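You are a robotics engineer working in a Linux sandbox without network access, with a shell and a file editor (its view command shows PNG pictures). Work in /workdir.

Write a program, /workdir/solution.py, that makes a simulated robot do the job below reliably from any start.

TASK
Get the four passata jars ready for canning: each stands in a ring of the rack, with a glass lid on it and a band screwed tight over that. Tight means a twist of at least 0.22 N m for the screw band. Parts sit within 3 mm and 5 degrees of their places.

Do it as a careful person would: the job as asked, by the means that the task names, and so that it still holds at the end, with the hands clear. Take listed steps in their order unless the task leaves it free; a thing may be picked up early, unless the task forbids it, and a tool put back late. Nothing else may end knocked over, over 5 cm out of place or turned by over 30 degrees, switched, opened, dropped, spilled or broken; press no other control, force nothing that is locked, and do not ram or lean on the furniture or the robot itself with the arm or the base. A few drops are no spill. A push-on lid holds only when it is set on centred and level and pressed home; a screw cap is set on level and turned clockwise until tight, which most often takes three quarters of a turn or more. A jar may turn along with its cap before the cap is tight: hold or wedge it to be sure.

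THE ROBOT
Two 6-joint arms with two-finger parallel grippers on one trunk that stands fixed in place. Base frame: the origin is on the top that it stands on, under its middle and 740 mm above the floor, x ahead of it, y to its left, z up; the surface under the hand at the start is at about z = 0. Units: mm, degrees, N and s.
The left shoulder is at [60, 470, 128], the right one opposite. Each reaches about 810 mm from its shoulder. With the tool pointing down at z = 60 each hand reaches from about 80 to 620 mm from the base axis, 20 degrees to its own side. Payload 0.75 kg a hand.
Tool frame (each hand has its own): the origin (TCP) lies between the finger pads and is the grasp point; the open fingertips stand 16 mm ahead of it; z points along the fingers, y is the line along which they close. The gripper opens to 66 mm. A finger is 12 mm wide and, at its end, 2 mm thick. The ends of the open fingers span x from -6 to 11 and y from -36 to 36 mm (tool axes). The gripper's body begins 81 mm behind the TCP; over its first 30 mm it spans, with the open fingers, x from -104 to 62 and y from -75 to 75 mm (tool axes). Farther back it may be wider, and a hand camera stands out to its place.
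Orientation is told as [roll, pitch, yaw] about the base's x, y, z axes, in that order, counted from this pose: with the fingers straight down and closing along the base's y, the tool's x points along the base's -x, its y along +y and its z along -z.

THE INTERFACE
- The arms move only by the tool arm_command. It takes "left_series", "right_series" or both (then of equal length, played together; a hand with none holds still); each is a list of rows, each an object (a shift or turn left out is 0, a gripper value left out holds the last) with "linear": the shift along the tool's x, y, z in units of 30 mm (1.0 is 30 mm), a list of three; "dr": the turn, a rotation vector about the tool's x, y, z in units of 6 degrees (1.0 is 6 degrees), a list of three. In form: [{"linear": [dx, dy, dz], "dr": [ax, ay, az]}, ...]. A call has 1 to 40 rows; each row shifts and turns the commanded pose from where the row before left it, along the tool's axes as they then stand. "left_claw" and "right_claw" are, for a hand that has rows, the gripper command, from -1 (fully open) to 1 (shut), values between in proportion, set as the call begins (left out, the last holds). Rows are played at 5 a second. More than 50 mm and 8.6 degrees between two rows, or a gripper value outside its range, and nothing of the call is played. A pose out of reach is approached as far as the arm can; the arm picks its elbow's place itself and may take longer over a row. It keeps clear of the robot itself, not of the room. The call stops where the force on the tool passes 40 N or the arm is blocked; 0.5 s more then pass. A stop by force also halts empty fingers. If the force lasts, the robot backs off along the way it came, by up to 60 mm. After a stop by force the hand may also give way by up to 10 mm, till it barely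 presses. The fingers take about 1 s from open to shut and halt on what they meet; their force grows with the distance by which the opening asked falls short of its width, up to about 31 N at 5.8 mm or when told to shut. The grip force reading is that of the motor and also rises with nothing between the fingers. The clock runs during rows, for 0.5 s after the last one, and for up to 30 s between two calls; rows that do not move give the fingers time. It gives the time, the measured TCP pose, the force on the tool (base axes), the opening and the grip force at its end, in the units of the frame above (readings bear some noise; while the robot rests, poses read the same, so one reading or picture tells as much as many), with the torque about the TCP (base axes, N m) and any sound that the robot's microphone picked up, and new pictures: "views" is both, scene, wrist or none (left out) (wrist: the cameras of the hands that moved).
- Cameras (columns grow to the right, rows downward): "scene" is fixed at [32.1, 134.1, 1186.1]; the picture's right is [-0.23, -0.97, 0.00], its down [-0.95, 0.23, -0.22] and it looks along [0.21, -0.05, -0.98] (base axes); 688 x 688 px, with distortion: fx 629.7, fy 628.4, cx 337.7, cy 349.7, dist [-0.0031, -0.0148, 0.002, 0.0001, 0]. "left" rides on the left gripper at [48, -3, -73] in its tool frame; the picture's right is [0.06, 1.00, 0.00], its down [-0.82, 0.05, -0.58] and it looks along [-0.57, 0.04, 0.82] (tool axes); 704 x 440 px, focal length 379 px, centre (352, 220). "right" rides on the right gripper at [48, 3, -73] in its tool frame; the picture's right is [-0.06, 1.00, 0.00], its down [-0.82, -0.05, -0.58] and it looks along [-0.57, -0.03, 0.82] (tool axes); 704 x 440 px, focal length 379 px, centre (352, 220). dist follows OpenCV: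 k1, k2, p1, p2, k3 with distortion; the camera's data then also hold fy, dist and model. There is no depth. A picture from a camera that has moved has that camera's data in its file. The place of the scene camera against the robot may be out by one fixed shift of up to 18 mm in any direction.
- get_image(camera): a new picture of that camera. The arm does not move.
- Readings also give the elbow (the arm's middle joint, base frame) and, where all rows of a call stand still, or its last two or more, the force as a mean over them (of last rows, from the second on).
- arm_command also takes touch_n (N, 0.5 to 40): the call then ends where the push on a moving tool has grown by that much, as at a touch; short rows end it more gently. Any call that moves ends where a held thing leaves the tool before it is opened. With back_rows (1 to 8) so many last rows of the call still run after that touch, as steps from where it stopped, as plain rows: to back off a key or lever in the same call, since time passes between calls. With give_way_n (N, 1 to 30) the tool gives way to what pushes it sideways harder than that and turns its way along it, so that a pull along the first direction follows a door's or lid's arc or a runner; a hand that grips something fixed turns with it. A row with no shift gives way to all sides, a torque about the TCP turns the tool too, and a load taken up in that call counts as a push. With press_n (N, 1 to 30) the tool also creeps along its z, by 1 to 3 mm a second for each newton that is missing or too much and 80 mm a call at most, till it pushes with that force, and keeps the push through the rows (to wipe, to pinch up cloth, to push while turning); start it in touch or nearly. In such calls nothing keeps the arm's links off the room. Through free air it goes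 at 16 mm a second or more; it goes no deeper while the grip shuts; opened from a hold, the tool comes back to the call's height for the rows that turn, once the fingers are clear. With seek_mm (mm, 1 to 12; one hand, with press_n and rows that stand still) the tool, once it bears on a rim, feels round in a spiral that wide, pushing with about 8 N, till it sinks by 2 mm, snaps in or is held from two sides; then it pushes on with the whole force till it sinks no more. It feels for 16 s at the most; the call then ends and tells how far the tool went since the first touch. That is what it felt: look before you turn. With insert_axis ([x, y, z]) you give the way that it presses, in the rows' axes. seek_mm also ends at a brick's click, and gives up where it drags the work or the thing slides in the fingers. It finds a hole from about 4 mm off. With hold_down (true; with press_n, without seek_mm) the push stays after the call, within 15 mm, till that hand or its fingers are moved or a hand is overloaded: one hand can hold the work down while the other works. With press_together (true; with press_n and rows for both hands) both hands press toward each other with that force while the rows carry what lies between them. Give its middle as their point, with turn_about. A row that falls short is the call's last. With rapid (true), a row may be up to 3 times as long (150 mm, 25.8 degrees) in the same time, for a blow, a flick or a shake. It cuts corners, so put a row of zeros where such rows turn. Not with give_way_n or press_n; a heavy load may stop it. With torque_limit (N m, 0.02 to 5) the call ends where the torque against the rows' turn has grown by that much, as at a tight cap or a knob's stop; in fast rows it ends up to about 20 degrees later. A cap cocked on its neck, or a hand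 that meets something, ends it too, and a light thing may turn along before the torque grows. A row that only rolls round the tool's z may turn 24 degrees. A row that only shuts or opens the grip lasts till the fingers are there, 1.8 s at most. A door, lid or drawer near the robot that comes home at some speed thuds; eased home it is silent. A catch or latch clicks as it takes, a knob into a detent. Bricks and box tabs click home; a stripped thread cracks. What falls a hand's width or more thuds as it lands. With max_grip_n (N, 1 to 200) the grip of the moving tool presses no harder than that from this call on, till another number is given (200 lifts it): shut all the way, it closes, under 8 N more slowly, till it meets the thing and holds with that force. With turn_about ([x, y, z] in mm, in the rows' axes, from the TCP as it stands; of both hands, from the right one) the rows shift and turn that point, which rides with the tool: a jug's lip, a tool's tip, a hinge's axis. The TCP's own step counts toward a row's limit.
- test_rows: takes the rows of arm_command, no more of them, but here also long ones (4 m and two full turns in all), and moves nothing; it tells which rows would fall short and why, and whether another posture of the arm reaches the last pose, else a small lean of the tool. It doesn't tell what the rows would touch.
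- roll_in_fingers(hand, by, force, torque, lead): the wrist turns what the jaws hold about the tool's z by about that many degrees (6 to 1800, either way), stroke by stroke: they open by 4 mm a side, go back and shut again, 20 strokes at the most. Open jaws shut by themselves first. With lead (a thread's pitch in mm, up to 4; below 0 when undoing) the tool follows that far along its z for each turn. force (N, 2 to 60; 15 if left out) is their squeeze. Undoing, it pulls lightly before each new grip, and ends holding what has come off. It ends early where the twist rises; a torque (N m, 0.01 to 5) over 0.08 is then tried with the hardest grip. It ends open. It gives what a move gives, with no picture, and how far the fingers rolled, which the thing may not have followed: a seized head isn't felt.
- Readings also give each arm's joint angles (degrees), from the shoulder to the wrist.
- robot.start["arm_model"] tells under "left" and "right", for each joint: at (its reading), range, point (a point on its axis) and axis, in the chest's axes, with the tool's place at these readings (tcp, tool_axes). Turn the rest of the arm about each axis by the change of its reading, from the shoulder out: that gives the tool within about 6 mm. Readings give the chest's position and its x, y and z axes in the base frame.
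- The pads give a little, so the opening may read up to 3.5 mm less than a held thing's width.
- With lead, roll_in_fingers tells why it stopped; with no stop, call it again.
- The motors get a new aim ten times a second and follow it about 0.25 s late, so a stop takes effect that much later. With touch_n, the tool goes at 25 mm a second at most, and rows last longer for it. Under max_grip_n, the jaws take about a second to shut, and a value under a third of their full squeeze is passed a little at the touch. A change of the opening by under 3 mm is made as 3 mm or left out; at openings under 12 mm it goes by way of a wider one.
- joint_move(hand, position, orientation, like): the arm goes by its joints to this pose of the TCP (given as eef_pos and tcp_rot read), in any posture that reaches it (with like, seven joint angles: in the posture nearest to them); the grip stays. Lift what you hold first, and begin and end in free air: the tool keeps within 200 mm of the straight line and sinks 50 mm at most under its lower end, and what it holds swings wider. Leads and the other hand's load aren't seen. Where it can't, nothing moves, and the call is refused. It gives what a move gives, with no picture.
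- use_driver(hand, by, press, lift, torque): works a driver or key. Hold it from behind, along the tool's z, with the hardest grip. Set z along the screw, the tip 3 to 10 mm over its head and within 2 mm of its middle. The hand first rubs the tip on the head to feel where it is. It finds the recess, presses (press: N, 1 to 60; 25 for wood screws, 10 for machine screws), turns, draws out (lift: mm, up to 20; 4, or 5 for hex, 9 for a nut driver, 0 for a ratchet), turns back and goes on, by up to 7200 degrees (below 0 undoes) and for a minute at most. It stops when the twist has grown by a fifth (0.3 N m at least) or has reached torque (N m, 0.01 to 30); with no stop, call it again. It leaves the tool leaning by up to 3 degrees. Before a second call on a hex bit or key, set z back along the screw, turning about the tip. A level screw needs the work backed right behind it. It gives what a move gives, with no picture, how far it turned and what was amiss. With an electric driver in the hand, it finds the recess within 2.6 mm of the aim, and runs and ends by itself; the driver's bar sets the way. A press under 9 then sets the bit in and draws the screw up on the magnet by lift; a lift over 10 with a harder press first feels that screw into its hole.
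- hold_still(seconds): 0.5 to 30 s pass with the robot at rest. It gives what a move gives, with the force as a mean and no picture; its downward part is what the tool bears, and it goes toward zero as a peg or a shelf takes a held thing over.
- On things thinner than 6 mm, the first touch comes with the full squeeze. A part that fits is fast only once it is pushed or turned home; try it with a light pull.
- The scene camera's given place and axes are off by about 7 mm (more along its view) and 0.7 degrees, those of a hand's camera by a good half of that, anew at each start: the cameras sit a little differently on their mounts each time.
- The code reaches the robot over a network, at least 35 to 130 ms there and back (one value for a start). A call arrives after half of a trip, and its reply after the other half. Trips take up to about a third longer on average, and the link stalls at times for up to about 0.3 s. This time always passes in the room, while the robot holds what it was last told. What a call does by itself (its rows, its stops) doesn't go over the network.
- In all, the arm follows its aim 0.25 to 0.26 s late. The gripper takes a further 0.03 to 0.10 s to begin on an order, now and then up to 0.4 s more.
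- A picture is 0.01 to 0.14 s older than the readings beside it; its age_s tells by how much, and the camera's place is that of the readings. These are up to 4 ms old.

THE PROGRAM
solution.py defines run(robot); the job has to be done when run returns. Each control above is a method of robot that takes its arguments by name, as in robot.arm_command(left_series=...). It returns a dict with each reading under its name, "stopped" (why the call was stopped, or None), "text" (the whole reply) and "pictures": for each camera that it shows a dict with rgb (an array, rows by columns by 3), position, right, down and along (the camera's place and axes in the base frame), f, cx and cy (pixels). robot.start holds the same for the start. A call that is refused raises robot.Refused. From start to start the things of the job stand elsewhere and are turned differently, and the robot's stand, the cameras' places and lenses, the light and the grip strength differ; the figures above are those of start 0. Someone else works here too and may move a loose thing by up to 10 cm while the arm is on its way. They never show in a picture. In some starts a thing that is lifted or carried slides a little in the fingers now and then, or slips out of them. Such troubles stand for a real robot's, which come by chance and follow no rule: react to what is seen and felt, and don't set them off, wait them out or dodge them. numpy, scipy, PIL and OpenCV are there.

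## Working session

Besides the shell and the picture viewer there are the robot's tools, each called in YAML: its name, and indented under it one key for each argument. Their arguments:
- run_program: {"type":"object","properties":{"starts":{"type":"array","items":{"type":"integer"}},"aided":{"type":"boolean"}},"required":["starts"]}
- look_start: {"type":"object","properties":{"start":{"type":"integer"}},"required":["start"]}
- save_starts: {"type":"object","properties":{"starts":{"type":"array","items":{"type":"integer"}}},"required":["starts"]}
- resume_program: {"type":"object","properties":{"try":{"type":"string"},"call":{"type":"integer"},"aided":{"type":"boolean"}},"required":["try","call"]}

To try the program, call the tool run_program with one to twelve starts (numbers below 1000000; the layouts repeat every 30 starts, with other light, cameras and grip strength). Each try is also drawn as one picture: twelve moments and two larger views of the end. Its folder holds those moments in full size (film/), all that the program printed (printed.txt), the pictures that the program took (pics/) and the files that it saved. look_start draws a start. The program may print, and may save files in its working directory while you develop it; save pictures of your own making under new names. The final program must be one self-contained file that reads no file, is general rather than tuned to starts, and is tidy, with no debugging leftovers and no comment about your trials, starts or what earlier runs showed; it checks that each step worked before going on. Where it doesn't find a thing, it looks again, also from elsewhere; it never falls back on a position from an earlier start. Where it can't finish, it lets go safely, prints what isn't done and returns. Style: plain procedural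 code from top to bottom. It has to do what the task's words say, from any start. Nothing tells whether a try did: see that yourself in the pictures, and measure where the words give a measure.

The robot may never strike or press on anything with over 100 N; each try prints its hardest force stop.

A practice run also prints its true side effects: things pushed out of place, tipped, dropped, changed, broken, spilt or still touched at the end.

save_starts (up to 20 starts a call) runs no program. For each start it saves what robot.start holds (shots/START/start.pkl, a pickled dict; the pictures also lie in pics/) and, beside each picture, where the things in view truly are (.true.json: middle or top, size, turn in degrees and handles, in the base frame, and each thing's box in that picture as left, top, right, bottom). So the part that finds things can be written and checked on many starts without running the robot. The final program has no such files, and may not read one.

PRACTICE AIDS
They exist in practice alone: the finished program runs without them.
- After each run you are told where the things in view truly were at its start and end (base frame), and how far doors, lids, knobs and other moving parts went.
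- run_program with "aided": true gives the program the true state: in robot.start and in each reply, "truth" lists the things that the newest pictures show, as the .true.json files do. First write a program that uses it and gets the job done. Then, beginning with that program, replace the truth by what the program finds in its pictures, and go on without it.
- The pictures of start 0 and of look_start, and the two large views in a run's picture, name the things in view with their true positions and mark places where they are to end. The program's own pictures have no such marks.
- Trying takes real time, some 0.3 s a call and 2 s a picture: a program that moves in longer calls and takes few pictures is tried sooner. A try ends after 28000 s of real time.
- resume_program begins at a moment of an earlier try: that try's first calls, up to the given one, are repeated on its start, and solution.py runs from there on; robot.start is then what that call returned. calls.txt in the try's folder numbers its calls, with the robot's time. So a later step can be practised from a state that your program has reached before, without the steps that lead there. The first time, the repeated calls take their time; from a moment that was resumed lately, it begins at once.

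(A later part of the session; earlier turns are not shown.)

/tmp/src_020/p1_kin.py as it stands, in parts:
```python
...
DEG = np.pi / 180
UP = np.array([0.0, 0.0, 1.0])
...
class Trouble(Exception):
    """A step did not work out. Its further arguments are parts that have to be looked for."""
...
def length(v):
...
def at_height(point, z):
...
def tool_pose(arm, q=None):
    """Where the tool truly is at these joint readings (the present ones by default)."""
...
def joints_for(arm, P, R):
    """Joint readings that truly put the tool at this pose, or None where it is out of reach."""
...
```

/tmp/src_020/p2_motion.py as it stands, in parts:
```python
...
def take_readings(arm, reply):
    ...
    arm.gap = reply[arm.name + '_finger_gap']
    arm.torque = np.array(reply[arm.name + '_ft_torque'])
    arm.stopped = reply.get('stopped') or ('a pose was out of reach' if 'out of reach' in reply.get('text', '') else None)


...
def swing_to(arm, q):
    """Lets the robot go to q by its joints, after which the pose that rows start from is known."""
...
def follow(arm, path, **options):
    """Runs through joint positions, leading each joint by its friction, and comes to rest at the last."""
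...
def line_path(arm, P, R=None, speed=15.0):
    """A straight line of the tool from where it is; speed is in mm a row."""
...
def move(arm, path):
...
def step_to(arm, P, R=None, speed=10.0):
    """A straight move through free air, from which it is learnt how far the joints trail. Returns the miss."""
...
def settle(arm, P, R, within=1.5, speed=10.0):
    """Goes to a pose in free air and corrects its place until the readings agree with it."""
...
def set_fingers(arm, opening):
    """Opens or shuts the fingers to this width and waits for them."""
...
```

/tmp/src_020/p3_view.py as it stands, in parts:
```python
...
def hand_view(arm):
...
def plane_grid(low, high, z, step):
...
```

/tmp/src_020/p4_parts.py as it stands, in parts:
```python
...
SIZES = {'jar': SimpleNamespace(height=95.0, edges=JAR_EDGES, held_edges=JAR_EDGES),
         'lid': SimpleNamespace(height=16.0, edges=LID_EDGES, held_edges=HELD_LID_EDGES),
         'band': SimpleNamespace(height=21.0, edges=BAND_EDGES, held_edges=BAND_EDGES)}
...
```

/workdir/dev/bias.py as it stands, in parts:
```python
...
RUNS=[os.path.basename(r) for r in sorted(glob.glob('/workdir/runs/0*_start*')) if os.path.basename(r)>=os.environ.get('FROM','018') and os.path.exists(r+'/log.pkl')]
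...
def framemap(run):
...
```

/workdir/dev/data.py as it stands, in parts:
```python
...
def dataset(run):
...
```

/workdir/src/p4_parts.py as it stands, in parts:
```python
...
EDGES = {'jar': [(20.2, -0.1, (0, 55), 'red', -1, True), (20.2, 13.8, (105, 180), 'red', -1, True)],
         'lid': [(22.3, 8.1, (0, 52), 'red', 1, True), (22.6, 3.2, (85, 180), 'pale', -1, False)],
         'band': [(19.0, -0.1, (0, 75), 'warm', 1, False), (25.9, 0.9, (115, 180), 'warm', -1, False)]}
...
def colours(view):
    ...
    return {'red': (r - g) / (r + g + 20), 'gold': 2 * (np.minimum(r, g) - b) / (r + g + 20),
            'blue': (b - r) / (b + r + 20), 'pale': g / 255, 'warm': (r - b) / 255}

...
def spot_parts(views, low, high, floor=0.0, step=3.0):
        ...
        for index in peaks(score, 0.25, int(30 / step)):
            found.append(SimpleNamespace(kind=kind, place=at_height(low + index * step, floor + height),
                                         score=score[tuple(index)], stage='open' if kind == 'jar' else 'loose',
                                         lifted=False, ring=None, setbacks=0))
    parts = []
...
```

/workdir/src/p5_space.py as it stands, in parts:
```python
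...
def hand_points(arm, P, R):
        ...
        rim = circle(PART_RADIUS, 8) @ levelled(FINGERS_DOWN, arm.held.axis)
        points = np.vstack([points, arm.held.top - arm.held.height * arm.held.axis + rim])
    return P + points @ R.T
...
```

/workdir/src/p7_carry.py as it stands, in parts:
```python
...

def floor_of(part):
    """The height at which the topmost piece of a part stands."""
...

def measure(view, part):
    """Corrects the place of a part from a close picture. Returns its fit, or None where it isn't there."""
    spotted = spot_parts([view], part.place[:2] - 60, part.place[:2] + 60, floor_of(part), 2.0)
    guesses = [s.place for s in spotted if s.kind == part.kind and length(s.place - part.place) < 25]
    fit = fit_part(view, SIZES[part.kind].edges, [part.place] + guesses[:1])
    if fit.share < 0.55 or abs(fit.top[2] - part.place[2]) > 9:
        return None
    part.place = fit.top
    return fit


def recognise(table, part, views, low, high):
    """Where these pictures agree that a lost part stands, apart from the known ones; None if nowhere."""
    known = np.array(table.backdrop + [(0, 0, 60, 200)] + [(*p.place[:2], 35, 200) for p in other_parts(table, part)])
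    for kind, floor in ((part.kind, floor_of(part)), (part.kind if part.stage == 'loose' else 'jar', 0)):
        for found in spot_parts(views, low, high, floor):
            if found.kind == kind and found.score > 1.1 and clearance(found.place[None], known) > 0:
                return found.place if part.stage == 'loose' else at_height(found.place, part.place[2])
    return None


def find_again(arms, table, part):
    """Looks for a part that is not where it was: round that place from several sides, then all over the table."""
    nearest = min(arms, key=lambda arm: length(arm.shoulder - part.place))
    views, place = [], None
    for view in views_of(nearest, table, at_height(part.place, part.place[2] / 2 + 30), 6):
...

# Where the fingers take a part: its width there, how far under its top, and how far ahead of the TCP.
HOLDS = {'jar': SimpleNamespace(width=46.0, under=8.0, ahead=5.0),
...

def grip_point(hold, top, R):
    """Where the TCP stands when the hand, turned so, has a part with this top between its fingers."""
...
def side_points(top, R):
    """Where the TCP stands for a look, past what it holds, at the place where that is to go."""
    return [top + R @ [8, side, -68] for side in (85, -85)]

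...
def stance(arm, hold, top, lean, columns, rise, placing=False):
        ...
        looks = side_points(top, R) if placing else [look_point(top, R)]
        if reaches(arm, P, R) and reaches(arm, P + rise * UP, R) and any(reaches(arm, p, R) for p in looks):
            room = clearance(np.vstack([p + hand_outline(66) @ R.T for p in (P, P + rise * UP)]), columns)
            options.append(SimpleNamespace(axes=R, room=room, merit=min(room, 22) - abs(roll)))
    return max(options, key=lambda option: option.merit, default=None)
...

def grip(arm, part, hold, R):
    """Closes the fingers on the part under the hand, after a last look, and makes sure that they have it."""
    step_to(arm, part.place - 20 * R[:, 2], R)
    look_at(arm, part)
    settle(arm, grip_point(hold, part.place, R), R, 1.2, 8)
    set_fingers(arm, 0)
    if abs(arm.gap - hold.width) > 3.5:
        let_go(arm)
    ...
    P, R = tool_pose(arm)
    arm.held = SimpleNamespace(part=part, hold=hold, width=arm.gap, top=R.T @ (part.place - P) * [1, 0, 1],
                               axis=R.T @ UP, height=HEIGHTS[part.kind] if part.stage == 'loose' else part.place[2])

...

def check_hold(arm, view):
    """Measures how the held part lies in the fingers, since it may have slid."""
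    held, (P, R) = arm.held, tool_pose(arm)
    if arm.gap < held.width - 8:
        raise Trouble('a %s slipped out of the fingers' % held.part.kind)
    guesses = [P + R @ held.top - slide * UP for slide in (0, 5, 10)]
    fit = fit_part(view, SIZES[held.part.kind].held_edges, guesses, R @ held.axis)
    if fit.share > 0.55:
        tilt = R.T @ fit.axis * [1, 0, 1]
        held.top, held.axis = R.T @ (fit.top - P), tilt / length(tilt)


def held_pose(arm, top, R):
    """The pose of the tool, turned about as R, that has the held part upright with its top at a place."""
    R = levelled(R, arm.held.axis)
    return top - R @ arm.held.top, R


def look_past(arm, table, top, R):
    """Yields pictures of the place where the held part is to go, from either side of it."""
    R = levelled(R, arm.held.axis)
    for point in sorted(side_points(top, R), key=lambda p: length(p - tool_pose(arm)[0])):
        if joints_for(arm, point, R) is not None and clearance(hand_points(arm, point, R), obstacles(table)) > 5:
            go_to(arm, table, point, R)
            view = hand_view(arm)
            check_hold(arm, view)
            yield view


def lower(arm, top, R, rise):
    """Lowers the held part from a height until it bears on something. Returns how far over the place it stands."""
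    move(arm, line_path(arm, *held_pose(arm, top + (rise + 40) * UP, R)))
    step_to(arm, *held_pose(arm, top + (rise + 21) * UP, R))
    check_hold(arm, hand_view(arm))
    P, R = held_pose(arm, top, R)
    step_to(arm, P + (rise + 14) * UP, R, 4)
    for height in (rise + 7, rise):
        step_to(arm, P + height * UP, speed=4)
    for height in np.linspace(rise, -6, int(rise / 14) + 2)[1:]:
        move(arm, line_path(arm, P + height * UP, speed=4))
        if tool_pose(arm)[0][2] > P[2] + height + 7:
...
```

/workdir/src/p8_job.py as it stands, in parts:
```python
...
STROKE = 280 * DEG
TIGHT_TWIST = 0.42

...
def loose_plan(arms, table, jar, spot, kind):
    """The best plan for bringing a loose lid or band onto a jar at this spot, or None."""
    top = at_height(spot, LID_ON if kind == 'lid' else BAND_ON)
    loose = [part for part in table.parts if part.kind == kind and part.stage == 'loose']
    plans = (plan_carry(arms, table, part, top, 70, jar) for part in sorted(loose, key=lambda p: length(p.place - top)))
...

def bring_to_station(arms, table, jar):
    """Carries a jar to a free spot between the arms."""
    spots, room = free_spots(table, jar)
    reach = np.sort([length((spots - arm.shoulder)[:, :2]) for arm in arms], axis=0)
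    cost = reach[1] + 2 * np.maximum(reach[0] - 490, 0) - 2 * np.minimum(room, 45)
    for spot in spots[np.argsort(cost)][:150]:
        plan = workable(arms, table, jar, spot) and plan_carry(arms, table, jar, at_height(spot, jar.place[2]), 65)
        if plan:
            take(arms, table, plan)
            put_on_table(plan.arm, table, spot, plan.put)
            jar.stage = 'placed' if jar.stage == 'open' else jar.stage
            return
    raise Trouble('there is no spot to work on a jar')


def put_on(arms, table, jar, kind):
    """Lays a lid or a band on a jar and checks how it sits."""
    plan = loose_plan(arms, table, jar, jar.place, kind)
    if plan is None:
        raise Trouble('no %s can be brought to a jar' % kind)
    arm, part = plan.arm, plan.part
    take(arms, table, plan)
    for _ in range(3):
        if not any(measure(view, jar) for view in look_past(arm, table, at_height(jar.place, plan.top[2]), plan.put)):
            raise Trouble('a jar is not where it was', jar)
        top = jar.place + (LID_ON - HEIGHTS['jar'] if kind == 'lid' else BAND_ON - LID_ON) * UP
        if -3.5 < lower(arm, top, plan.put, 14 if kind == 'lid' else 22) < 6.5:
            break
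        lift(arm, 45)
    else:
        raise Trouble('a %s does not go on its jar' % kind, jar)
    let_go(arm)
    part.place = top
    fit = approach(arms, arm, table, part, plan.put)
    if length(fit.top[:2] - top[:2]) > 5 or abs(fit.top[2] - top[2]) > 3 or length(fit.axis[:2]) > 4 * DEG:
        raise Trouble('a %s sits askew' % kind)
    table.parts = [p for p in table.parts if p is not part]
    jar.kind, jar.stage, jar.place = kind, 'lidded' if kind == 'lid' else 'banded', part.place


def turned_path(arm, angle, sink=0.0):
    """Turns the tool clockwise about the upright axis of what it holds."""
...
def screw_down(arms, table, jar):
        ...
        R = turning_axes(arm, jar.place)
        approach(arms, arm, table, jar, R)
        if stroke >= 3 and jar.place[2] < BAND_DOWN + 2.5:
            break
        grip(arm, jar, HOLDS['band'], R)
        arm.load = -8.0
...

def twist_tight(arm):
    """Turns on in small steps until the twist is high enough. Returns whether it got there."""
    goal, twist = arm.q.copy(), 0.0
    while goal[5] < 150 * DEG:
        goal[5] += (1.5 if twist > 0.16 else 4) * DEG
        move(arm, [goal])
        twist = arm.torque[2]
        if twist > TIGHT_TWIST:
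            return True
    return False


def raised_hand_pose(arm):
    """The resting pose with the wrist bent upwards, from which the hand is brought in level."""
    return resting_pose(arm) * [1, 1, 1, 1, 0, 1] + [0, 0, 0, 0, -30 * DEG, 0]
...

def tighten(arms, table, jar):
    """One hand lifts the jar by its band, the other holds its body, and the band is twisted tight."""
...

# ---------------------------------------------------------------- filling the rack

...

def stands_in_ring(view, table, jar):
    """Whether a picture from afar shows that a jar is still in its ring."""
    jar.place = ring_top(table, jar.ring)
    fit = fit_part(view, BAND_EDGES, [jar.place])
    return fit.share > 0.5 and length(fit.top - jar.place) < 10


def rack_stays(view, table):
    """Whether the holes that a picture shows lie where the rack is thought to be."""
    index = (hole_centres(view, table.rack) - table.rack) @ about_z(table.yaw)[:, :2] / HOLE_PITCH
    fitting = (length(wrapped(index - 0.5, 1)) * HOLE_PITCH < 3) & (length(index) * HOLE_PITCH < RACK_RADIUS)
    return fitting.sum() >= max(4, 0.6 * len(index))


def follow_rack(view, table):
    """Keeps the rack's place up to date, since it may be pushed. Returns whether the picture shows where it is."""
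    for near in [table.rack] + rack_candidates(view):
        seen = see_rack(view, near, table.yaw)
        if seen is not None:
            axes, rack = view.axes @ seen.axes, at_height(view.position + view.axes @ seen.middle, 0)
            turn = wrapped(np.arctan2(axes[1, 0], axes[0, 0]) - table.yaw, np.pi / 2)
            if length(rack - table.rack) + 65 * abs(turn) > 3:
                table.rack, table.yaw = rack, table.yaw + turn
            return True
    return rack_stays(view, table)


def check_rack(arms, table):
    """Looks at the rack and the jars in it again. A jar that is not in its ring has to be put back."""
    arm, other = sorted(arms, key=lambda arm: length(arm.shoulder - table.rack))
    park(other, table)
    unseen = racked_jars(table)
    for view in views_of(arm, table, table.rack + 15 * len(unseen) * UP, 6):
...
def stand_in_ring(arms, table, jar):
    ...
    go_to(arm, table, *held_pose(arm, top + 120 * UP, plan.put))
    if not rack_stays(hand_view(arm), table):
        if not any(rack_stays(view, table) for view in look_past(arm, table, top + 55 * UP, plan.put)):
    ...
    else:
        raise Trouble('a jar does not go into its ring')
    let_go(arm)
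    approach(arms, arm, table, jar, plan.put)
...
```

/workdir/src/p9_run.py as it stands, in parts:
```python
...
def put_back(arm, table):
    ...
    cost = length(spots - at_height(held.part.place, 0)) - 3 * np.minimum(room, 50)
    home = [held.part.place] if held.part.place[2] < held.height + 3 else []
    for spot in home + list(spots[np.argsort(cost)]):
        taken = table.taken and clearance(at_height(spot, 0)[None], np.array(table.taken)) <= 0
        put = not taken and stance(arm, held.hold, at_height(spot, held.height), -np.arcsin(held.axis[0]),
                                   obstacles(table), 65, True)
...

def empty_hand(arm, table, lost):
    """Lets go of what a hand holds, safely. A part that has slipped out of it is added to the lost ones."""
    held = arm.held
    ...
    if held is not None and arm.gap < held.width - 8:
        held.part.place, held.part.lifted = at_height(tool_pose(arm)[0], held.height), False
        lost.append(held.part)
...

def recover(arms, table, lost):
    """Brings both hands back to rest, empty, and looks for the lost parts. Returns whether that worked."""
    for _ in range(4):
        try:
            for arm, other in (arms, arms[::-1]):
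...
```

```bash
cd /workdir; python3 - <<'EOF'
def sub(path,pairs):
    s=open(path).read()
    for a,b in pairs:
        assert s.count(a)==1,(path,a,s.count(a))
        s=s.replace(a,b)
    open(path,'w').write(s)
def between(path,start,end,new):
    s=open(path).read(); a=s.index(start); b=s.index(end,a) if end else len(s)
    open(path,'w').write(s[:a]+new+s[b:])

sub('src/p4_parts.py',[("(22.6, 3.2, (85, 180), 'pale', -1, False)","(22.6, 3.1, (85, 180), 'glass', -1, False)"),
 ("'pale': g / 255, 'warm': (r - b) / 255}","'pale': g / 255, 'warm': (r - b) / 255,\n            'glass': (5 * g - 2 * r - 2 * b) / 255}"),
 ("""place=at_height(low + index * step, floor + height),
                                         score=score[tuple(index)], stage='open' if kind == 'jar' else 'loose',
                                         lifted=False, ring=None, setbacks=0))""",
  """place=at_height(low + index * step, floor + height), height=height,
                                         score=score[tuple(index)], stage='open' if kind == 'jar' else 'loose',
                                         lifted=False, ring=None, setbacks=0))""")])

p='src/p7_carry.py'
between(p,'def floor_of(part):','def find_again(','''def measure(view, part):
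    """Corrects the place of a part from a close picture. Returns its fit, or None where it isn't there."""
    fit = fit_part(view, part.kind, part.place, level_shifts(24))
    if fit.share < 0.8 and part.place[2] > part.height + 50:
        tipped = [fit_part(view, part.kind, part.place + z * UP, level_shifts(9), UP, level_shifts(4) * 7 * DEG)
                  for z in (0, 7)]
        fit = max([fit] + tipped, key=lambda fit: fit.share)
    if fit.share < 0.6 or abs(fit.top[2] - part.place[2]) > 12:
        return None
    part.place = fit.top
    return fit


def recognise(table, part, views, low, high):
    """Where these pictures agree that a lost part stands, apart from the known ones; None if nowhere."""
    known = np.array(table.backdrop + [(0, 0, 60, 200)] + [(*p.place[:2], 35, 200) for p in other_parts(table, part)])
    topmost = (part.kind, part.place[2] - HEIGHTS[part.kind])
    for kind, floor in (topmost, (part.kind if part.stage == 'loose' else 'jar', 0)):
        for found in spot_parts(views, low, high, floor):
            if found.kind == kind and found.score > 1.1 and clearance(found.place[None], known) > 0:
                return found.place if part.stage == 'loose' else at_height(found.place, part.height)
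    return None


''')
between(p,"# Where the fingers take a part","def grip_point(",'''# Where the fingers take a part: the openings that it gives, how far under its top, how far ahead of the TCP.
HOLDS = {'jar': SimpleNamespace(narrowest=43.0, widest=50.0, under=8.0, ahead=5.0),
         'body': SimpleNamespace(narrowest=51.0, widest=58.0, under=46.0, ahead=5.0),
         'lid': SimpleNamespace(narrowest=41.0, widest=47.5, under=5.5, ahead=10.5),
         'lid on a jar': SimpleNamespace(narrowest=41.0, widest=45.4, under=3.5, ahead=10.5),
         'band': SimpleNamespace(narrowest=49.5, widest=56.0, under=10.0, ahead=8.0)}


def hold_for(part):
    """How a part is carried: a jar whose lid or band is still loose goes by its body."""
    if part.stage in ('lidded', 'banded'):
        return HOLDS['body']
    return HOLDS['lid on a jar' if part.kind == 'lid' and part.place[2] > 50 else part.kind]


''')
sub(p,[("""    return [top + R @ [8, side, -68] for side in (85, -85)]""",
"""    return [top + R @ [8, side, -back] for back in (68, 115) for side in (85, -85)]"""),
("""        if reaches(arm, P, R) and reaches(arm, P + rise * UP, R) and any(reaches(arm, p, R) for p in looks):
            room = clearance(np.vstack([p + hand_outline(66) @ R.T for p in (P, P + rise * UP)]), columns)
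""","""        hull = hand_outline(66) @ R.T
        if reaches(arm, P, R) and reaches(arm, P + rise * UP, R) \\
                and any(reaches(arm, p, R) and clearance(p + hull, columns) > 12 for p in looks):
            room = clearance(np.vstack([P + hull, P + rise * UP + hull]), columns)
"""),
("if abs(arm.gap - hold.width) > 3.5:","if not hold.narrowest < arm.gap < hold.widest:"),
("""top=R.T @ (part.place - P) * [1, 0, 1],
                               axis=R.T @ UP, height=HEIGHTS[part.kind] if part.stage == 'loose' else part.place[2])""",
"""top=R.T @ (part.place - P) * [1, 0, 1],
                               axis=in_finger_plane(R, fit.axis if length(fit.axis[:2]) > 3 * DEG else UP))"""),
("""    step_to(arm, part.place - 20 * R[:, 2], R)
    look_at(arm, part)
""","""    step_to(arm, part.place - 20 * R[:, 2], R)
    fit = look_at(arm, part)
"""),
("def grip(arm, part, hold, R):",'''def in_finger_plane(R, axis):
    """An axis in the tool's frame, as the shut fingers leave it."""
    along = R.T @ axis * [1, 0, 1]
    return along / length(along)


def grip(arm, part, hold, R):'''),
])
between(p,"def check_hold(",None,'''def check_hold(arm, view):
    """Measures how the held part lies in the fingers, since it may have slid or tipped."""
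    held, (P, R) = arm.held, tool_pose(arm)
    if arm.gap < held.width - 8:
        raise Trouble('a %s slipped out of the fingers' % held.part.kind)
    slides = plane_grid((-5, -4), (5.5, 12.5), 0, 1).reshape(-1, 3) @ R.T[[0, 2, 1]]
    tips = np.outer(np.arange(-32, 33, 4) * DEG, R[:, 1])
    fit = fit_part(view, held.part.kind, P + R @ held.top, slides, R @ held.axis, tips)
    top = R.T @ (fit.top - P)
    if fit.share > 0.7 and abs(top[1]) < 2.5 and top[2] < 14:
        held.top, held.axis = top, in_finger_plane(R, fit.axis)


def held_pose(arm, top, R):
    """The pose of the tool, turned about as R, that has the held part upright with its top at a place."""
    R = levelled(R, arm.held.axis)
    return top - R @ arm.held.top, R


def look_past(arm, table, top, R):
    """Yields pictures of the place where the held part is to go, from either side of it."""
    R = levelled(R, arm.held.axis)
    here = tool_pose(arm)[0]
    for point in sorted(side_points(top, R), key=lambda p: length(p - here) + 10 * length(p - top)):
        if joints_for(arm, point, R) is not None and clearance(hand_points(arm, point, R), obstacles(table)) > 5:
            go_to(arm, table, point, R)
            view = hand_view(arm)
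            check_hold(arm, view)
            yield view


def bear_down(arm, P, heights):
    """Goes down through heights over a place of the tool, till the held part meets something or tips."""
    for height in heights:
        start = arm.held.top
        moved = follow(arm, line_path(arm, P + height * UP, speed=4))
        check_hold(arm, hand_view(arm))
        now, R = tool_pose(arm)
        if not moved or (now + R @ (arm.held.top - start) - P)[2] > height + 7 or (R @ arm.held.axis)[2] < np.cos(6 * DEG):
            break


def lower(arm, top, R, rise):
    """Lowers the held part, which hangs over a place, until it bears on something.

    Returns how far over the place its top then stands, and how its axis leans."""
    move(arm, line_path(arm, *held_pose(arm, top + (rise + 40) * UP, R)))
    step_to(arm, *held_pose(arm, top + (rise + 21) * UP, R))
    check_hold(arm, hand_view(arm))
    P, R = held_pose(arm, top, R)
    step_to(arm, P + (rise + 14) * UP, R, 4)
    for height in (rise + 7, rise):
        step_to(arm, P + height * UP, speed=4)
    bear_down(arm, P, np.linspace(rise, -6, int(rise / 14) + 2)[1:])
    P, R = tool_pose(arm)
    return (P + R @ arm.held.top - top)[2], R @ arm.held.axis * [1, 1, 0]


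def put_on_table(arm, table, spot, R):
    """Stands the held part on the table, where the spot is seen to be bare."""
    part, top = arm.held.part, at_height(spot, arm.held.part.height)
    for view in look_past(arm, table, top, R):
        if any(p.score > 0.6 and length(p.place[:2] - spot[:2]) < 54 for p in spot_parts([view], spot[:2] - 90, spot[:2] + 90)):
            table.taken.append((*spot[:2], 60, 0))
            raise Trouble('something stands on the spot')
        break
    go_to(arm, table, *held_pose(arm, top + 68 * UP, R))
    if lower(arm, top, R, 24)[0] > 8:
        table.taken.append((*spot[:2], 60, 0))
        raise Trouble('something lies on the spot')
    let_go(arm)
    part.place[2] = part.height
''')
sub('src/p5_space.py',[("arm.held.top - arm.held.height * arm.held.axis","arm.held.top - arm.held.part.height * arm.held.axis")])
EOF
```

```text
(no output)
```

```bash
cd /workdir; cat > dev/edit.py <<'EOF'
def sub(path,pairs):
    s=open(path).read()
    for a,b in pairs:
        assert s.count(a)==1,(path,a,s.count(a))
        s=s.replace(a,b)
    open(path,'w').write(s)
def between(path,start,end,new):
    s=open(path).read(); a=s.index(start); b=s.index(end,a) if end else len(s)
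    open(path,'w').write(s[:a]+new+s[b:])
EOF
python3 - <<'EOF'
import sys; sys.path.insert(0,'dev')
from edit import *
p='src/p7_carry.py'
between(p,"def bear_down(","def put_on_table(",'''def lower(arm, top, R, rise):
    """Lowers the held part, which hangs over a place, until it bears on something or tips.

    Returns how far over the place its top then stands, and the level part of its axis."""
    move(arm, line_path(arm, *held_pose(arm, top + (rise + 40) * UP, R)))
    step_to(arm, *held_pose(arm, top + (rise + 21) * UP, R))
    check_hold(arm, hand_view(arm))
    goal, R = held_pose(arm, top, R)
    step_to(arm, goal + (rise + 14) * UP, R, 4)
    for height in (rise + 7, rise):
        step_to(arm, goal + height * UP, speed=4)
    for height in np.linspace(rise, -6, int(rise / 14) + 2)[1:]:
        moved = follow(arm, line_path(arm, goal + height * UP, speed=4))
        check_hold(arm, hand_view(arm))
        P, R = tool_pose(arm)
        over, leaning = (P + R @ arm.held.top - top)[2], at_height(R @ arm.held.axis, 0)
        if not moved or over > height + 7 or length(leaning) > 6 * DEG:
            break
    return over, leaning


''')
sub('src/p2_motion.py',[("""    arm.torque = np.array(reply[arm.name + '_ft_torque'])
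""","""    arm.twist = arm.sign * (reply['right_ft_torque'][2] - reply['left_ft_torque'][2]) / 2
""")])
p='src/p8_job.py'
sub(p,[("TIGHT_TWIST = 0.42","TIGHT_TWIST = 0.33\nSEATED = {'lid': LID_ON, 'band': BAND_ON}"),
("    top = at_height(spot, LID_ON if kind == 'lid' else BAND_ON)\n","    top = at_height(spot, SEATED[kind])\n"),
("""            if not reaches(upper, top, turning_axes(upper, top)) \\
                    or clearance(at_height(top, height) + circle(PART_RADIUS, 8), columns) < 18:
""","""            foot = np.vstack([at_height(p, height) + circle(PART_RADIUS, 8) for p in (top, (top + spot) / 2)])
            if not reaches(upper, top, turning_axes(upper, top)) or clearance(foot, columns) < 18:
""")])
between(p,"def bring_to_station(","def turned_path(",'''def bring_to_station(arms, table, jar):
    """Carries a jar to a free spot between the arms, if possible one from which it may wander a little."""
    spots, room = free_spots(table, jar)
    reach = np.sort([length((spots - arm.shoulder)[:, :2]) for arm in arms], axis=0)
    cost = reach[1] + 2 * np.maximum(reach[0] - 490, 0) - 2 * np.minimum(room, 45)
    for play_round in (circle(9, 4), np.zeros((1, 3))):
        for spot in spots[np.argsort(cost)][:150]:
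            plan = all(workable(arms, table, jar, spot + off) for off in play_round) \\
                and plan_carry(arms, table, jar, at_height(spot, jar.height), 65)
            if plan:
                take(arms, table, plan)
                put_on_table(plan.arm, table, spot, plan.put)
                jar.stage = 'placed' if jar.stage == 'open' else jar.stage
                return
    raise Trouble('there is no spot to work on a jar')


def lay_on(arm, table, jar, R):
    """Brings the held lid or band down onto a jar. Where it catches on the rim, it is tried a little aside."""
    kind, aside = arm.held.part.kind, np.zeros(3)
    for attempt in range(5):
        if not any(measure(view, jar) for view in look_past(arm, table, at_height(jar.place, SEATED[kind]), R)):
            raise Trouble('a jar is not where it was', jar)
        over, leaning = lower(arm, jar.place + (SEATED[kind] - jar.height) * UP + aside, R, 14 if kind == 'lid' else 22)
        if length(leaning) > 4.5 * DEG:
            aside += leaning / length(leaning) * (1.2 if kind == 'lid' else -1.2)
        elif not -3.5 < over < 5:
            aside += R[:, 1] * 1.2 * (attempt + 1) * (-1) ** attempt
        else:
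            return
        lift(arm, 45)
    raise Trouble('a %s does not go on its jar' % kind, jar)


def sits_well(fit, jar, kind):
    """Whether a measured lid or band lies level on this jar, and as low as it should."""
    return length((fit.top - jar.place)[:2]) < 15 and -4 < fit.top[2] - SEATED[kind] < 3 and length(fit.axis[:2]) < 4 * DEG


def put_on(arms, table, jar, kind):
    """Lays a lid or a band on a jar and checks how it sits. One that lies there askew is laid on anew."""
    plan = loose_plan(arms, table, jar, jar.place, kind)
    if plan is None:
        raise Trouble('no %s can be brought to a jar' % kind)
    arm, part = plan.arm, plan.part
    if not sits_well(approach(arms, arm, table, part, plan.take), jar, kind):
        grip(arm, part, hold_for(part), plan.take)
        lift(arm, 25)
        lay_on(arm, table, jar, plan.put)
        let_go(arm)
        if not sits_well(approach(arms, arm, table, part, plan.put), jar, kind):
            raise Trouble('a %s sits askew' % kind)
    table.parts = [p for p in table.parts if p is not part]
    jar.kind, jar.place, jar.height = kind, part.place, SEATED[kind]
    jar.stage = 'lidded' if kind == 'lid' else 'banded'


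''')
sub(p,[("""        approach(arms, arm, table, jar, R)
        if stroke >= 3 and jar.place[2] < BAND_DOWN + 2.5:
""","""        approach(arms, arm, table, jar, R)
        jar.height = np.clip(jar.place[2], BAND_DOWN, BAND_ON)
        if stroke >= 3 and jar.height < BAND_DOWN + 2:
""")])
between(p,"def twist_tight(","def raised_hand_pose(",'''def twist_tight(arm):
    """Turns on in small steps until the two wrists have twice felt enough twist. Returns whether they did."""
    goal, twists = arm.q.copy(), [0.0]
    while goal[5] < 150 * DEG and arm.gap > HOLDS['band'].narrowest + 1:
        goal[5] += (1.5 if twists[-1] > 0.16 else 4) * DEG
        if not follow(arm, [goal]):
            break
        twists.append(arm.twist)
        if sorted(twists)[-2] > TIGHT_TWIST:
            return True
    return False


''')
between(p,"def tighten(","# ---------------------------------------------------------------- filling",'''def hold_body(holder):
    set_fingers(holder, 0)
    if not HOLDS['body'].narrowest < holder.gap < HOLDS['body'].widest:
        raise Trouble('the holding hand does not have its jar')


def tighten(arms, table, jar):
    """One hand lifts the jar by its band, the other holds its body, and the band is twisted tight."""
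    meeting = plan_meeting(arms, table, jar, jar.place)
    upper, holder, R = meeting.upper, meeting.holder, turning_axes(meeting.upper, jar.place)
    approach(arms, upper, table, jar, R)
    grip(upper, jar, HOLDS['band'], R)
    spot = jar.place
    lift(upper, meeting.top[2] - spot[2])
    settle(upper, *held_pose(upper, meeting.top, R))
    swing_to(holder, raised_hand_pose(holder))
    travel(holder, meeting.waiting, round_hand(upper, table))
    move(upper, [upper.q])
    check_hold(upper, hand_view(upper))
    P, hanging = tool_pose(upper)
    body = P + hanging @ (upper.held.top - 61 * upper.held.axis)
    step_to(holder, body - 50 * meeting.axes[:, 2], meeting.axes, 20)
    settle(holder, body - 4 * meeting.axes[:, 2], meeting.axes)
    for attempt in range(4):
        hold_body(holder)
        if attempt:
            let_go(upper)
            go_to(upper, table, look_point(jar.place, R), R)
            look_at(upper, jar)
            grip(upper, jar, HOLDS['band'], R)
            lift(upper, 0)
        if twist_tight(upper):
            break
    else:
        raise Trouble('a band does not get tight')
    jar.stage, jar.height = 'tight', BAND_DOWN
    move(upper, [upper.q])
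    withdraw_holder(holder, upper, table)
    move(upper, line_path(upper, tool_pose(upper)[0] + at_height(spot - meeting.top, 0)))
    lower(upper, at_height(spot, BAND_DOWN), tool_pose(upper)[1], 24)
    let_go(upper)
    jar.place[2] = jar.height


''')
between(p,"def stands_in_ring(","def check_rack(",'''def stands_in_ring(view, table, jar):
    """Whether a picture from afar shows that a jar is still in its ring."""
    jar.place = ring_top(table, jar.ring)
    fit = fit_part(view, 'band', jar.place, level_shifts(5))
    return fit.share > 0.5 and length(fit.top - jar.place) < 10


def rack_evidence(view, table):
    """1 where the holes in a picture lie as expected, -1 where it speaks against the rack's place, else 0."""
    dots = hole_centres(view, table.rack) - table.rack
    index = dots[length(dots) < RACK_RADIUS] @ about_z(table.yaw)[:, :2] / HOLE_PITCH
    fitting = np.sum(length(wrapped(index - 0.5, 1)) * HOLE_PITCH < 3)
    if fitting >= max(4, 0.6 * len(index)):
        return 1
    rim = project(view, at_height(table.rack, PLATE_TOP) + circle(RACK_RADIUS - 12, 60)[None])
    return -1 if len(index) - fitting >= 5 or sample(table_likeness(colours(view)), rim).sum() > 8 else 0


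def follow_rack(view, table):
    """Keeps the rack's place up to date, since it may be pushed. Returns whether the picture shows where it is."""
    for near in [table.rack] + rack_candidates(view):
        seen = see_rack(view, near, table.yaw)
        if seen is not None:
            axes, rack = view.axes @ seen.axes, at_height(view.position + view.axes @ seen.middle, 0)
            turn = wrapped(np.arctan2(axes[1, 0], axes[0, 0]) - table.yaw, np.pi / 2)
            if length(rack - table.rack) + 65 * abs(turn) > 3:
                table.rack, table.yaw = rack, table.yaw + turn
            return True
    return rack_evidence(view, table) > 0


''')
between(p,"    if not rack_stays(hand_view(arm), table):","    else:\n        raise Trouble('a jar does not go into",'''    if rack_evidence(hand_view(arm), table) < 0:
        raise Trouble('the rack is not where it was')
    for aside in [np.zeros(3), *circle(3, 5)]:
        over, leaning = lower(arm, top + aside, plan.put, 42)
        if abs(over) < 4 and length(leaning) < 6 * DEG:
            break
''')
p='src/p9_run.py'
sub(p,[("held.part.place[2] < held.height + 3","held.part.place[2] < held.part.height + 3"),
("at_height(spot, held.height), -np","at_height(spot, held.part.height), -np"),
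("at_height(tool_pose(arm)[0], held.height), False","at_height(tool_pose(arm)[0], held.part.height), False"),
("def recover(arms, table, lost):",'''def set_down_here(arm):
    """Lowers what a hand holds straight down until it bears on something, and lets go."""
    P = tool_pose(arm)[0]
    for z in np.arange(P[2], 0, -6):
        if not follow(arm, line_path(arm, at_height(P, z), speed=4)) or tool_pose(arm)[0][2] > z + 7:
            break
    let_go(arm)


def recover(arms, table, lost):'''),
("""    for _ in range(4):
        try:""","""    for attempt in range(6):
        try:"""),
("""                empty_hand(arm, table, lost)
""","""                if attempt >= 4 and arm.held is not None:
                    set_down_here(arm)
                empty_hand(arm, table, lost)
""")])
EOF
dev/build.sh; python3 -m pyflakes solution.py 2>/dev/null; grep -n "held.height\|\.torque\|BAND_EDGES\|rack_stays\|floor_of" src/*.py; cat dev/plan.py
```

```text
import sys; sys.path.insert(0,'/workdir/dev')
from lib import *
class Done(Exception): pass
def take(arms,table,plan): global PL; PL=plan; raise Done
def check_rack(*a): pass
import lib; lib.take=take; lib.check_rack=check_rack
def setup(s):
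    T=true_things(s); table=SimpleNamespace(surveyed=True,parts=[],backdrop=[],taken=[])
    for t in T:
        k=t['name'].split()[-1]; c=np.array(t['centre'])
        if k in SIZES: table.parts.append(SimpleNamespace(kind=k,place=at_height(c,SIZES[k].height),stage='open' if k=='jar' else 'loose',lifted=False,ring=None))
        if k=='rack': table.rack=at_height(c,0); table.yaw=t['yaw']*DEG
        if k=='leaflet': table.backdrop=slope_columns((c+about_z((t['yaw']+90)*DEG)@[-100,y,0])[:2] for y in range(-210,211,20))
    if not table.backdrop: table.backdrop=slope_columns((470,y) for y in range(-240,200,20))
    arms=[SimpleNamespace(name=h,sign=g,shoulder=np.array([60.,-470*g,128]),error=np.zeros(17),load=0,opening=66,held=None) for h,g in(('left',-1),('right',1))]
    return arms,table
def desc(p): return '%s%d/%d'%(p.arm.name[0].upper(),round(np.arcsin(-p.take[2,0])/DEG),p.merit)
for s in map(int,sys.argv[1:]):
    arms,table=setup(s); t0=time.time(); out=[]
    for jar in sorted([p for p in table.parts if p.kind=='jar'],key=lambda p:p.place[1]):
      try:
        o=''
        if 1:
            try: bring_to_station(arms,table,jar)
            except Done: jar.place=PL.top; o=desc(PL)
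        o+=' (%d,%d)'%tuple(jar.place[:2])
        for k in('lid','band'):
            p=loose_plan(arms,table,jar,jar.place,k); o+=' '+desc(p); table.parts=[q for q in table.parts if q is not p.part]
        o+=' h%d '%(plan_meeting(arms,table,jar,jar.place).top[2]-103); jar.kind='band'; jar.stage='tight'; jar.place[2]=103
        try: stand_in_ring(arms,table,jar)
        except Done: jar.place=PL.top; jar.ring=int(np.argmin([length(ring_top(table,r)-PL.top) for r in range(4)])); o+=desc(PL)
      except Trouble as e: o+=' '+e.args[0]; table.parts=[q for q in table.parts if q is not jar]
      out.append(o)
    print(s,[(p.kind,p.place[:2].round()) for p in table.parts if p.stage=='loose'],'%.0fs'%(time.time()-t0),' | '.join(out))
```

```bash
cd /workdir; python3 - <<'EOF'
import sys; sys.path.insert(0,'dev')
from edit import *
sub('src/p8_job.py',[("""    move(upper, [upper.q])
    check_hold(upper, hand_view(upper))""","""    set_fingers(upper, 0)
    check_hold(upper, hand_view(upper))""")])
sub('dev/plan.py',[("if k in SIZES: table.parts.append(SimpleNamespace(kind=k,place=at_height(c,SIZES[k].height),","if k in HEIGHTS: table.parts.append(SimpleNamespace(kind=k,height=HEIGHTS[k],place=at_height(c,HEIGHTS[k]),"),("jar.place[2]=103","jar.place=at_height(jar.place,103); jar.height=103")])
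EOF
(OMP_NUM_THREADS=1 python3 dev/plan.py $(seq 0 14) > /tmp/p1.txt 2>&1 & OMP_NUM_THREADS=1 python3 dev/plan.py $(seq 15 29) > /tmp/p2.txt 2>&1; wait); cat /tmp/p1.txt /tmp/p2.txt | cut -c1-230
```

```text
0 [] 4s L0/22 (190,-5) L0/21 L0/22 h65 L0/22 | L0/21 (160,-5) R0/21 R0/22 h65 L0/22 | L0/22 (160,-5) R0/22 R0/22 h65 L0/22 | L0/22 (160,-5) R0/22 R0/22 h65 L0/22
1 [('band', array([ 375., -254.]))] 13s L0/20 (160,-5) L0/21 R0/22 h65 L0/22 | L0/22 (160,-5) R0/21 R0/21 h65 L0/22 | L0/22 (160,-5) R0/22 R0/22 h65 L0/22 |  there is no spot to work on a jar
2 [] 6s L0/22 (160,10) R0/16 R0/21 h65 R8/18 | L0/22 (160,-5) R0/22 R0/22 h65 R0/21 | L0/22 (160,-5) R0/22 R0/21 h65 R0/22 | L0/22 (160,-5) R0/22 R0/22 h45 R0/22
3 [] 4s L0/22 (160,-5) L0/22 R0/21 h45 L0/21 | L0/22 (160,-5) L0/22 R0/21 h45 L0/22 | L0/22 (160,-5) R0/21 R0/22 h45 L0/22 | L0/22 (160,-5) R0/22 R0/20 h45 L0/22
4 [] 10s L0/22 (145,-35) R0/22 R0/22 h85 L16/15 | L0/22 (145,-35) R0/22 R0/22 h85 R0/21 | L0/22 (145,-35) R0/22 R0/22 h85 L0/22 | L0/22 (145,-35) R0/22 R0/22 h85 L0/21
5 [] 7s L0/22 (160,10) R0/21 R0/22 h85 R8/18 | L0/22 (160,10) R0/19 R0/22 h85 R0/21 | L0/21 (160,10) R0/22 R0/22 h85 R0/22 | L0/22 (160,10) R0/20 R0/22 h85 R0/21
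6 [] 5s L0/22 (160,25) R0/21 R0/22 h65 R16/15 | L0/22 (160,-5) R0/20 R0/22 h65 L8/18 | L0/22 (160,-5) R0/22 R0/22 h65 R0/22 | L0/22 (160,-5) R0/22 R0/22 h65 L0/21
7 [] 9s L0/21 (160,10) R0/13 R0/22 h85 L8/18 | L0/22 (145,-35) R0/21 R0/21 h105 L0/21 | L0/22 (145,-35) R0/21 R0/22 h125 L0/22 | L0/22 (145,-35) R0/22 R0/22 h125 L0/22
8 [] 6s L0/22 (160,-5) L0/21 R0/22 h65 R16/15 | L0/21 (160,-5) R0/21 R0/22 h65 R0/21 | L0/22 (160,-5) R0/21 R0/20 h65 L0/22 | L0/22 (160,-5) R0/22 R0/22 h65 L0/21
9 [] 8s L0/22 (310,70) R-16/11 R16/14 h125 L8/18 | L0/19 (310,70) R16/15 R16/15 h145 L0/21 | L0/22 (130,85) R8/18 R-8/15 h145 R0/22 | L0/22 (130,85) R8/18 R-8/15 h145 R0/21
10 [('lid', array([ 351., -292.])), ('band', array([ 345., -455.]))] 4s L0/22 (160,-5) R0/22 R0/22 h65 R16/15 | L0/22 (160,-5) R0/22 R0/22 h65 L8/18 | L0/22 (160,-5) R0/15 R0/21 h65 L0/22
11 [('lid', array([429., -59.])), ('band', array([ 489., -315.]))] 5s L0/22 (160,-5) R-8/15 R0/22 h125 L0/22 | L0/22 (160,-5) R0/22 R0/22 h65 L0/21 | L0/22 (160,-5) R0/22 R0/22 h65 L0/22
12 [] 12s L0/22 (70,145) L24/11 L0/22 h125 L0/22 | L0/22 (145,-65) R0/22 R0/21 h125 L0/21 | L0/22 (145,-65) R0/22 R0/21 h125 L0/22 | L0/22 (145,-65) R0/22 R0/22 h125 L0/21
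13 [] 5s L0/22 (145,40) R0/22 L0/21 h65 L0/22 | L0/21 (160,-5) R0/21 R0/22 h45 L0/21 | L0/22 (160,-5) R0/22 R0/22 h45 L0/22 | L0/22 (160,-5) R0/21 R0/22 h45 L0/22
14 [] 4s L0/21 (250,10) R0/21 R0/22 h45 L0/22 | L0/22 (250,-20) L0/21 R0/22 h65 L0/21 | L0/22 (160,-5) R0/22 R0/21 h65 L0/22 | L0/22 (160,-5) R0/22 R0/22 h65 L0/21
15 [] 13s L16/15 (100,-125) R0/22 R0/22 h145 R0/22 | L16/15 (100,-125) R0/21 R0/22 h145 R0/21 | L16/15 (100,-125) R0/15 R-16/8 h165 L16/15 | L16/13 (100,-125) L16/15 L24/10 h165 L16/14
16 [] 5s L0/22 (190,-50) R0/22 R0/21 h85 R16/15 | L0/22 (145,-65) L0/21 R0/21 h85 L0/22 | L0/22 (160,-5) R0/22 R-8/15 h65 R0/21 | L0/22 (160,-5) R0/22 R0/22 h65 L0/21
17 [('lid', array([ 459., -185.])), ('band', array([ 456., -459.]))] 47s L0/22 (145,40) L0/22 R0/22 h85 L8/18 | L0/22 (145,-35) R0/22 R0/20 h85 R0/22 | L0/22 (145,-35) R0/22 R-16/13 h65 L0/21 |  there is no spot to work on a jar
18 [] 4s L0/22 (160,-5) R0/22 L0/21 h65 R16/15 | L0/22 (160,-5) R0/22 R0/20 h45 L8/18 | L0/22 (160,-5) R0/22 R0/22 h45 R0/19 | L0/22 (160,-5) R0/19 R0/22 h45 L0/22
19 [] 5s L0/22 (220,-5) L0/21 R0/22 h125 L16/15 | L0/22 (160,-5) R0/22 R0/20 h65 L8/18 | L0/22 (160,-5) L0/22 R0/22 h45 L0/22 | L0/22 (160,-5) R-8/18 R0/22 h45 L0/22
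20 [('band', array([ 557., -186.]))] 35s L0/22 (145,-50) R0/21 L0/22 h125 L0/22 | L0/22 (145,-50) R0/22 R0/22 h125 L0/21 | L0/21 (145,-50) R0/19 L8/18 h125 L0/22 |  there is no spot to work on a jar
21 [] 6s L0/22 (160,-5) R0/21 R0/22 h145 R16/15 | L0/22 (160,-5) R0/20 R0/17 h65 R0/21 | L0/22 (160,-5) R0/22 R0/22 h65 L0/22 | L0/22 (160,-5) R0/22 R0/22 h65 L0/22
22 [] 6s L0/22 (160,-5) R0/22 R0/21 h125 L16/15 | L0/22 (160,-5) R0/22 R-8/14 h65 R8/18 | L0/22 (160,-5) R0/22 R0/22 h65 R0/22 | L0/22 (160,-5) R0/22 R0/22 h45 R0/22
23 [] 7s L0/21 (160,-5) R0/21 R0/22 h85 L0/22 | L0/22 (160,-5) R0/22 R0/22 h85 L0/21 | L0/22 (160,-5) R16/11 R0/21 h125 L0/22 | L0/22 (160,-5) R0/22 R0/22 h125 L0/22
24 [] 4s L0/22 (190,-20) L0/22 R0/21 h65 L16/15 | L0/22 (160,-5) R0/22 R0/21 h65 L0/21 | L0/22 (160,-5) R0/22 R0/22 h65 L0/22 | L0/22 (160,-5) R0/22 R0/22 h65 L0/22
25 [] 13s L0/19 (160,-5) R0/19 R0/22 h85 L16/15 | L0/22 (160,-5) L0/22 R0/22 h85 R0/21 | L0/22 (145,-35) R0/22 R-16/13 h85 L0/22 | L0/22 (145,-35) R0/22 R0/22 h85 L0/21
26 [('band', array([ 457., -283.]))] 10s L0/22 (160,10) R0/22 L0/22 h45 L16/15 | L0/22 (160,-5) R0/21 R0/22 h65 L0/21 | L0/22 (160,-5) R0/22 R0/19 h65 L0/22 |  there is no spot to work on a jar
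27 [] 5s L0/21 (190,10) R0/20 R0/22 h65 L8/18 | L0/21 (160,-5) R0/22 R0/22 h65 L0/21 | L0/22 (160,-5) R0/20 R0/22 h65 L0/22 | L0/22 (160,-5) R0/22 R0/22 h65 L0/21
28 [] 4s L0/22 (235,10) L0/22 L0/21 h45 L0/22 | L0/21 (160,-5) R0/22 L0/22 h45 L0/21 | L0/22 (160,-5) R0/20 R0/22 h45 L0/22 | L0/22 (160,-5) R0/22 R0/22 h45 L0/22
29 [] 8s L0/21 (145,40) L0/21 R8/18 h65 L0/22 | L0/22 (160,-5) R0/19 R0/22 h85 L0/21 | L0/22 (160,-5) R-8/18 R0/22 h125 L0/22 | L0/22 (160,-5) R0/20 R0/22 h125 L0/21
```

```bash
cd /workdir; cat > /tmp/t.py <<'EOF'
import sys; sys.path.insert(0,'/workdir/dev')
from bias import *
for run in RUNS:
    R,t=framemap(run); out=[]
    for e in dataset(run):
        if e['stack'][1] in('stand_in_ring','views_of') and 'find_again' not in e['stack']:
            r=[x for x in e['truth'] if 'rack' in x['name']]
            if not r: out.append('none'); continue
            v=mkview(e); table=SimpleNamespace(rack=np.r_[R@r[0]['centre'][:2]+t,0],yaw=r[0]['yaw']*DEG+np.arctan2(R[1,0],R[0,0]))
            rim = project(v, at_height(table.rack, PLATE_TOP) + circle(RACK_RADIUS - 12, 60)[None])
            a=rack_evidence(v,table); b=sample(table_likeness(colours(v)), rim).sum(); c=table.rack.copy(); m=[]
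            for d in circle(45,4): table.rack=c+d; m.append(rack_evidence(v,table))
            out.append('%s:%d(%.0f)%s'%(e['stack'][1][0],a,b,''.join('-0+'[x+1] for x in m)))
    print(run,*out)
EOF
python3 /tmp/t.py
```

```text
018_start23 v:1(0)----
019_start9 v:1(1)---- v:1(1)---- v:1(0)---- v:1(1)---- v:1(0)---- v:1(0)---- v:1(0)---- v:1(1)---- v:1(0)---- v:-1(0)----
020_start15 v:1(0)---- s:1(1)---- v:1(0)---- s:1(1)0--- v:1(0)---- v:1(1)----
020_start19 v:1(1)---- s:0(0)0000 v:1(0)---- s:0(0)0000 v:1(0)---- s:0(0)0000 v:1(0)---- v:1(0)----
020_start24 v:1(0)---- s:0(0)0000 v:1(2)---- v:1(1)---- s:1(0)---- v:1(1)---- s:1(0)---- v:1(0)---- s:1(0)---0 v:1(0)----
```

```bash
cd /workdir; cat > dev/mover.py <<'EOF'
import sys; sys.path.insert(0,'/workdir/dev')
from lib import *
import os
for run in sorted(glob.glob('/workdir/runs/0*')):
    r=os.path.basename(run)
    if r<sys.argv[1] or not os.path.exists(run+'/log.pkl'): continue
    L=pickle.load(open(run+'/log.pkl','rb')); known=[]; touched=[]; out=[]; t=0
    for d in L:
        t=d.get('time',t)
        for h in('left','right'):
            if h+'_eef_pos' in d and d[h+'_eef_pos'][2]<125: touched.append(np.array(d[h+'_eef_pos'][:2]))
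        if d['call'] not in('get_image','start'): continue
        for x in d.get('truth',[]):
            k=x['name'].split()[-1]; c=np.array(x['centre'][:2])
            if x['foot_top_z'][0]>2 or (touched and length(np.array(touched)-c).min()<30): continue
            same=[q for q in known if q['k']==k and length(q['c']-c)<6]
            if same: same[0].update(n=d['n'],t=t,tag=d['tag'])
            else:
                old=[q for q in known if q['k']==k and length(q['c']-c)<115 and not any(y['name']==x['name'] and length(np.array(y['centre'][:2])-q['c'])<6 for y in d['truth'])]
                if len([q for q in known if q['k']==k])>=(4 if k in HEIGHTS else 1): out.append('%s to %s seen call %d t%d %s %s; old %s'%(k,c,d['n'],t,d['tag'],d['stack'][1:3],[(q['c'].tolist(),q['n'],q['tag']) for q in old]))
                known.append(dict(k=k,c=c,n=d['n'],t=t,tag=d['tag']))
    print(r,*out,sep='\n   ')
EOF
python3 dev/mover.py 013 | cut -c1-220
```

```text
013_start14
013_start9
014_start1
014_start10
014_start12
014_start20
014_start3
014_start5
014_start7
014_start8
015_start13
016_start6
017_start11
017_start15
   jar to [150. 344.] seen call 283 t598 held ['shoot', 'run']; old [([89.0, 284.0], 276, 'look')]
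017_start17
017_start19
017_start22
017_start24
   jar to [330. 217.] seen call 171 t365 look ['shoot', 'run']; old [([238.0, 254.0], 135, 'look')]
018_start23
019_start9
020_start15
   lid to [ 192. -315.] seen call 732 t1657 find ['views_of', 'find_again']; old [([137.0, -289.0], 241, 'open')]
   jar to [ 183. -267.] seen call 732 t1657 find ['views_of', 'find_again']; old []
   band to [ 190. -311.] seen call 732 t1657 find ['views_of', 'find_again']; old [([260.0, -380.0], 625, 'placed')]
020_start19
   jar to [168. -31.] seen call 545 t1245 tight ['lower', 'g']; old []
020_start24
```

```bash
cd /workdir; python3 - <<'EOF'
import sys; sys.path.insert(0,'dev')
from edit import *
between('src/p6_survey.py',"def survey(",None,'''def missing_parts(table):
    """How many parts of each kind are not accounted for. A jar goes by the kind of its topmost piece."""
    jars = [part.kind for part in table.parts if part.stage != 'loose']
    loose = [part.kind for part in table.parts if part.stage == 'loose']
    return {'jar': 4 - len(jars), 'lid': 4 - loose.count('lid') - jars.count('lid') - jars.count('band'),
            'band': 4 - loose.count('band') - jars.count('band')}


def survey(arms, table):
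    """Finds the jars, lids and bands that are not yet known, and what stands in the way."""
    views, missing = [], missing_parts(table)
    for shift in (0, 10, -7):
        for arm in arms:
            views += sweep(arm, table, shift)
        table.backdrop = find_backdrop(views, table)
        taken = table.backdrop + [(*table.rack[:2], RACK_RADIUS, 120)] + [(*p.place[:2], 35, 120) for p in table.parts]
        found = [part for part in spot_parts(views, TABLE_LOW, TABLE_HIGH) if clearance(part.place[None], np.array(taken)) > 5]
        found = [part for kind, count in missing.items() for part in [p for p in found if p.kind == kind][:count]]
        if sum(part.score > 0.6 for part in found) == sum(missing.values()):
            break
    table.parts += found
    table.surveyed = True
''')
between('src/p8_job.py',"def check_rack(","def stand_in_ring(",'''def check_rack(arms, table):
    """Looks at the rack and the jars in it again. A jar that is not in its ring has to be put back."""
    arm, other = sorted(arms, key=lambda arm: length(arm.shoulder - table.rack))
    park(other, table)
    unseen = racked_jars(table)
    full = len(unseen) == 4
    for view in views_of(arm, table, table.rack + 15 * len(unseen) * UP, 6):
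        if follow_rack(view, table) or full:
            unseen = [jar for jar in unseen if not stands_in_ring(view, table, jar)]
            if not unseen:
                return
    for jar in unseen:
        jar.stage, jar.ring = 'tight', None
    raise Trouble('the rack or a jar in it is not where it was', *unseen)


''')
between('src/p9_run.py',"def run(robot):",None,'''def work(arms, table):
    """Goes on with the job, clearing the hands after each setback, as long as a step is left to try."""
    lost = []
    for _ in range(20):
        if not recover(arms, table, lost):
            return
        try:
            if not table.surveyed:
                calibrate(arms, table)
                survey(arms, table)
            while (jar := next_jar(table)) is not None:
                jar.setbacks += 1
                advance(arms, table, jar)
                jar.setbacks -= 1
            if any(missing_parts(table).values()) and table.searches < 2:
                table.searches += 1
                ...
''')
EOF
```

```text
(no output)
```

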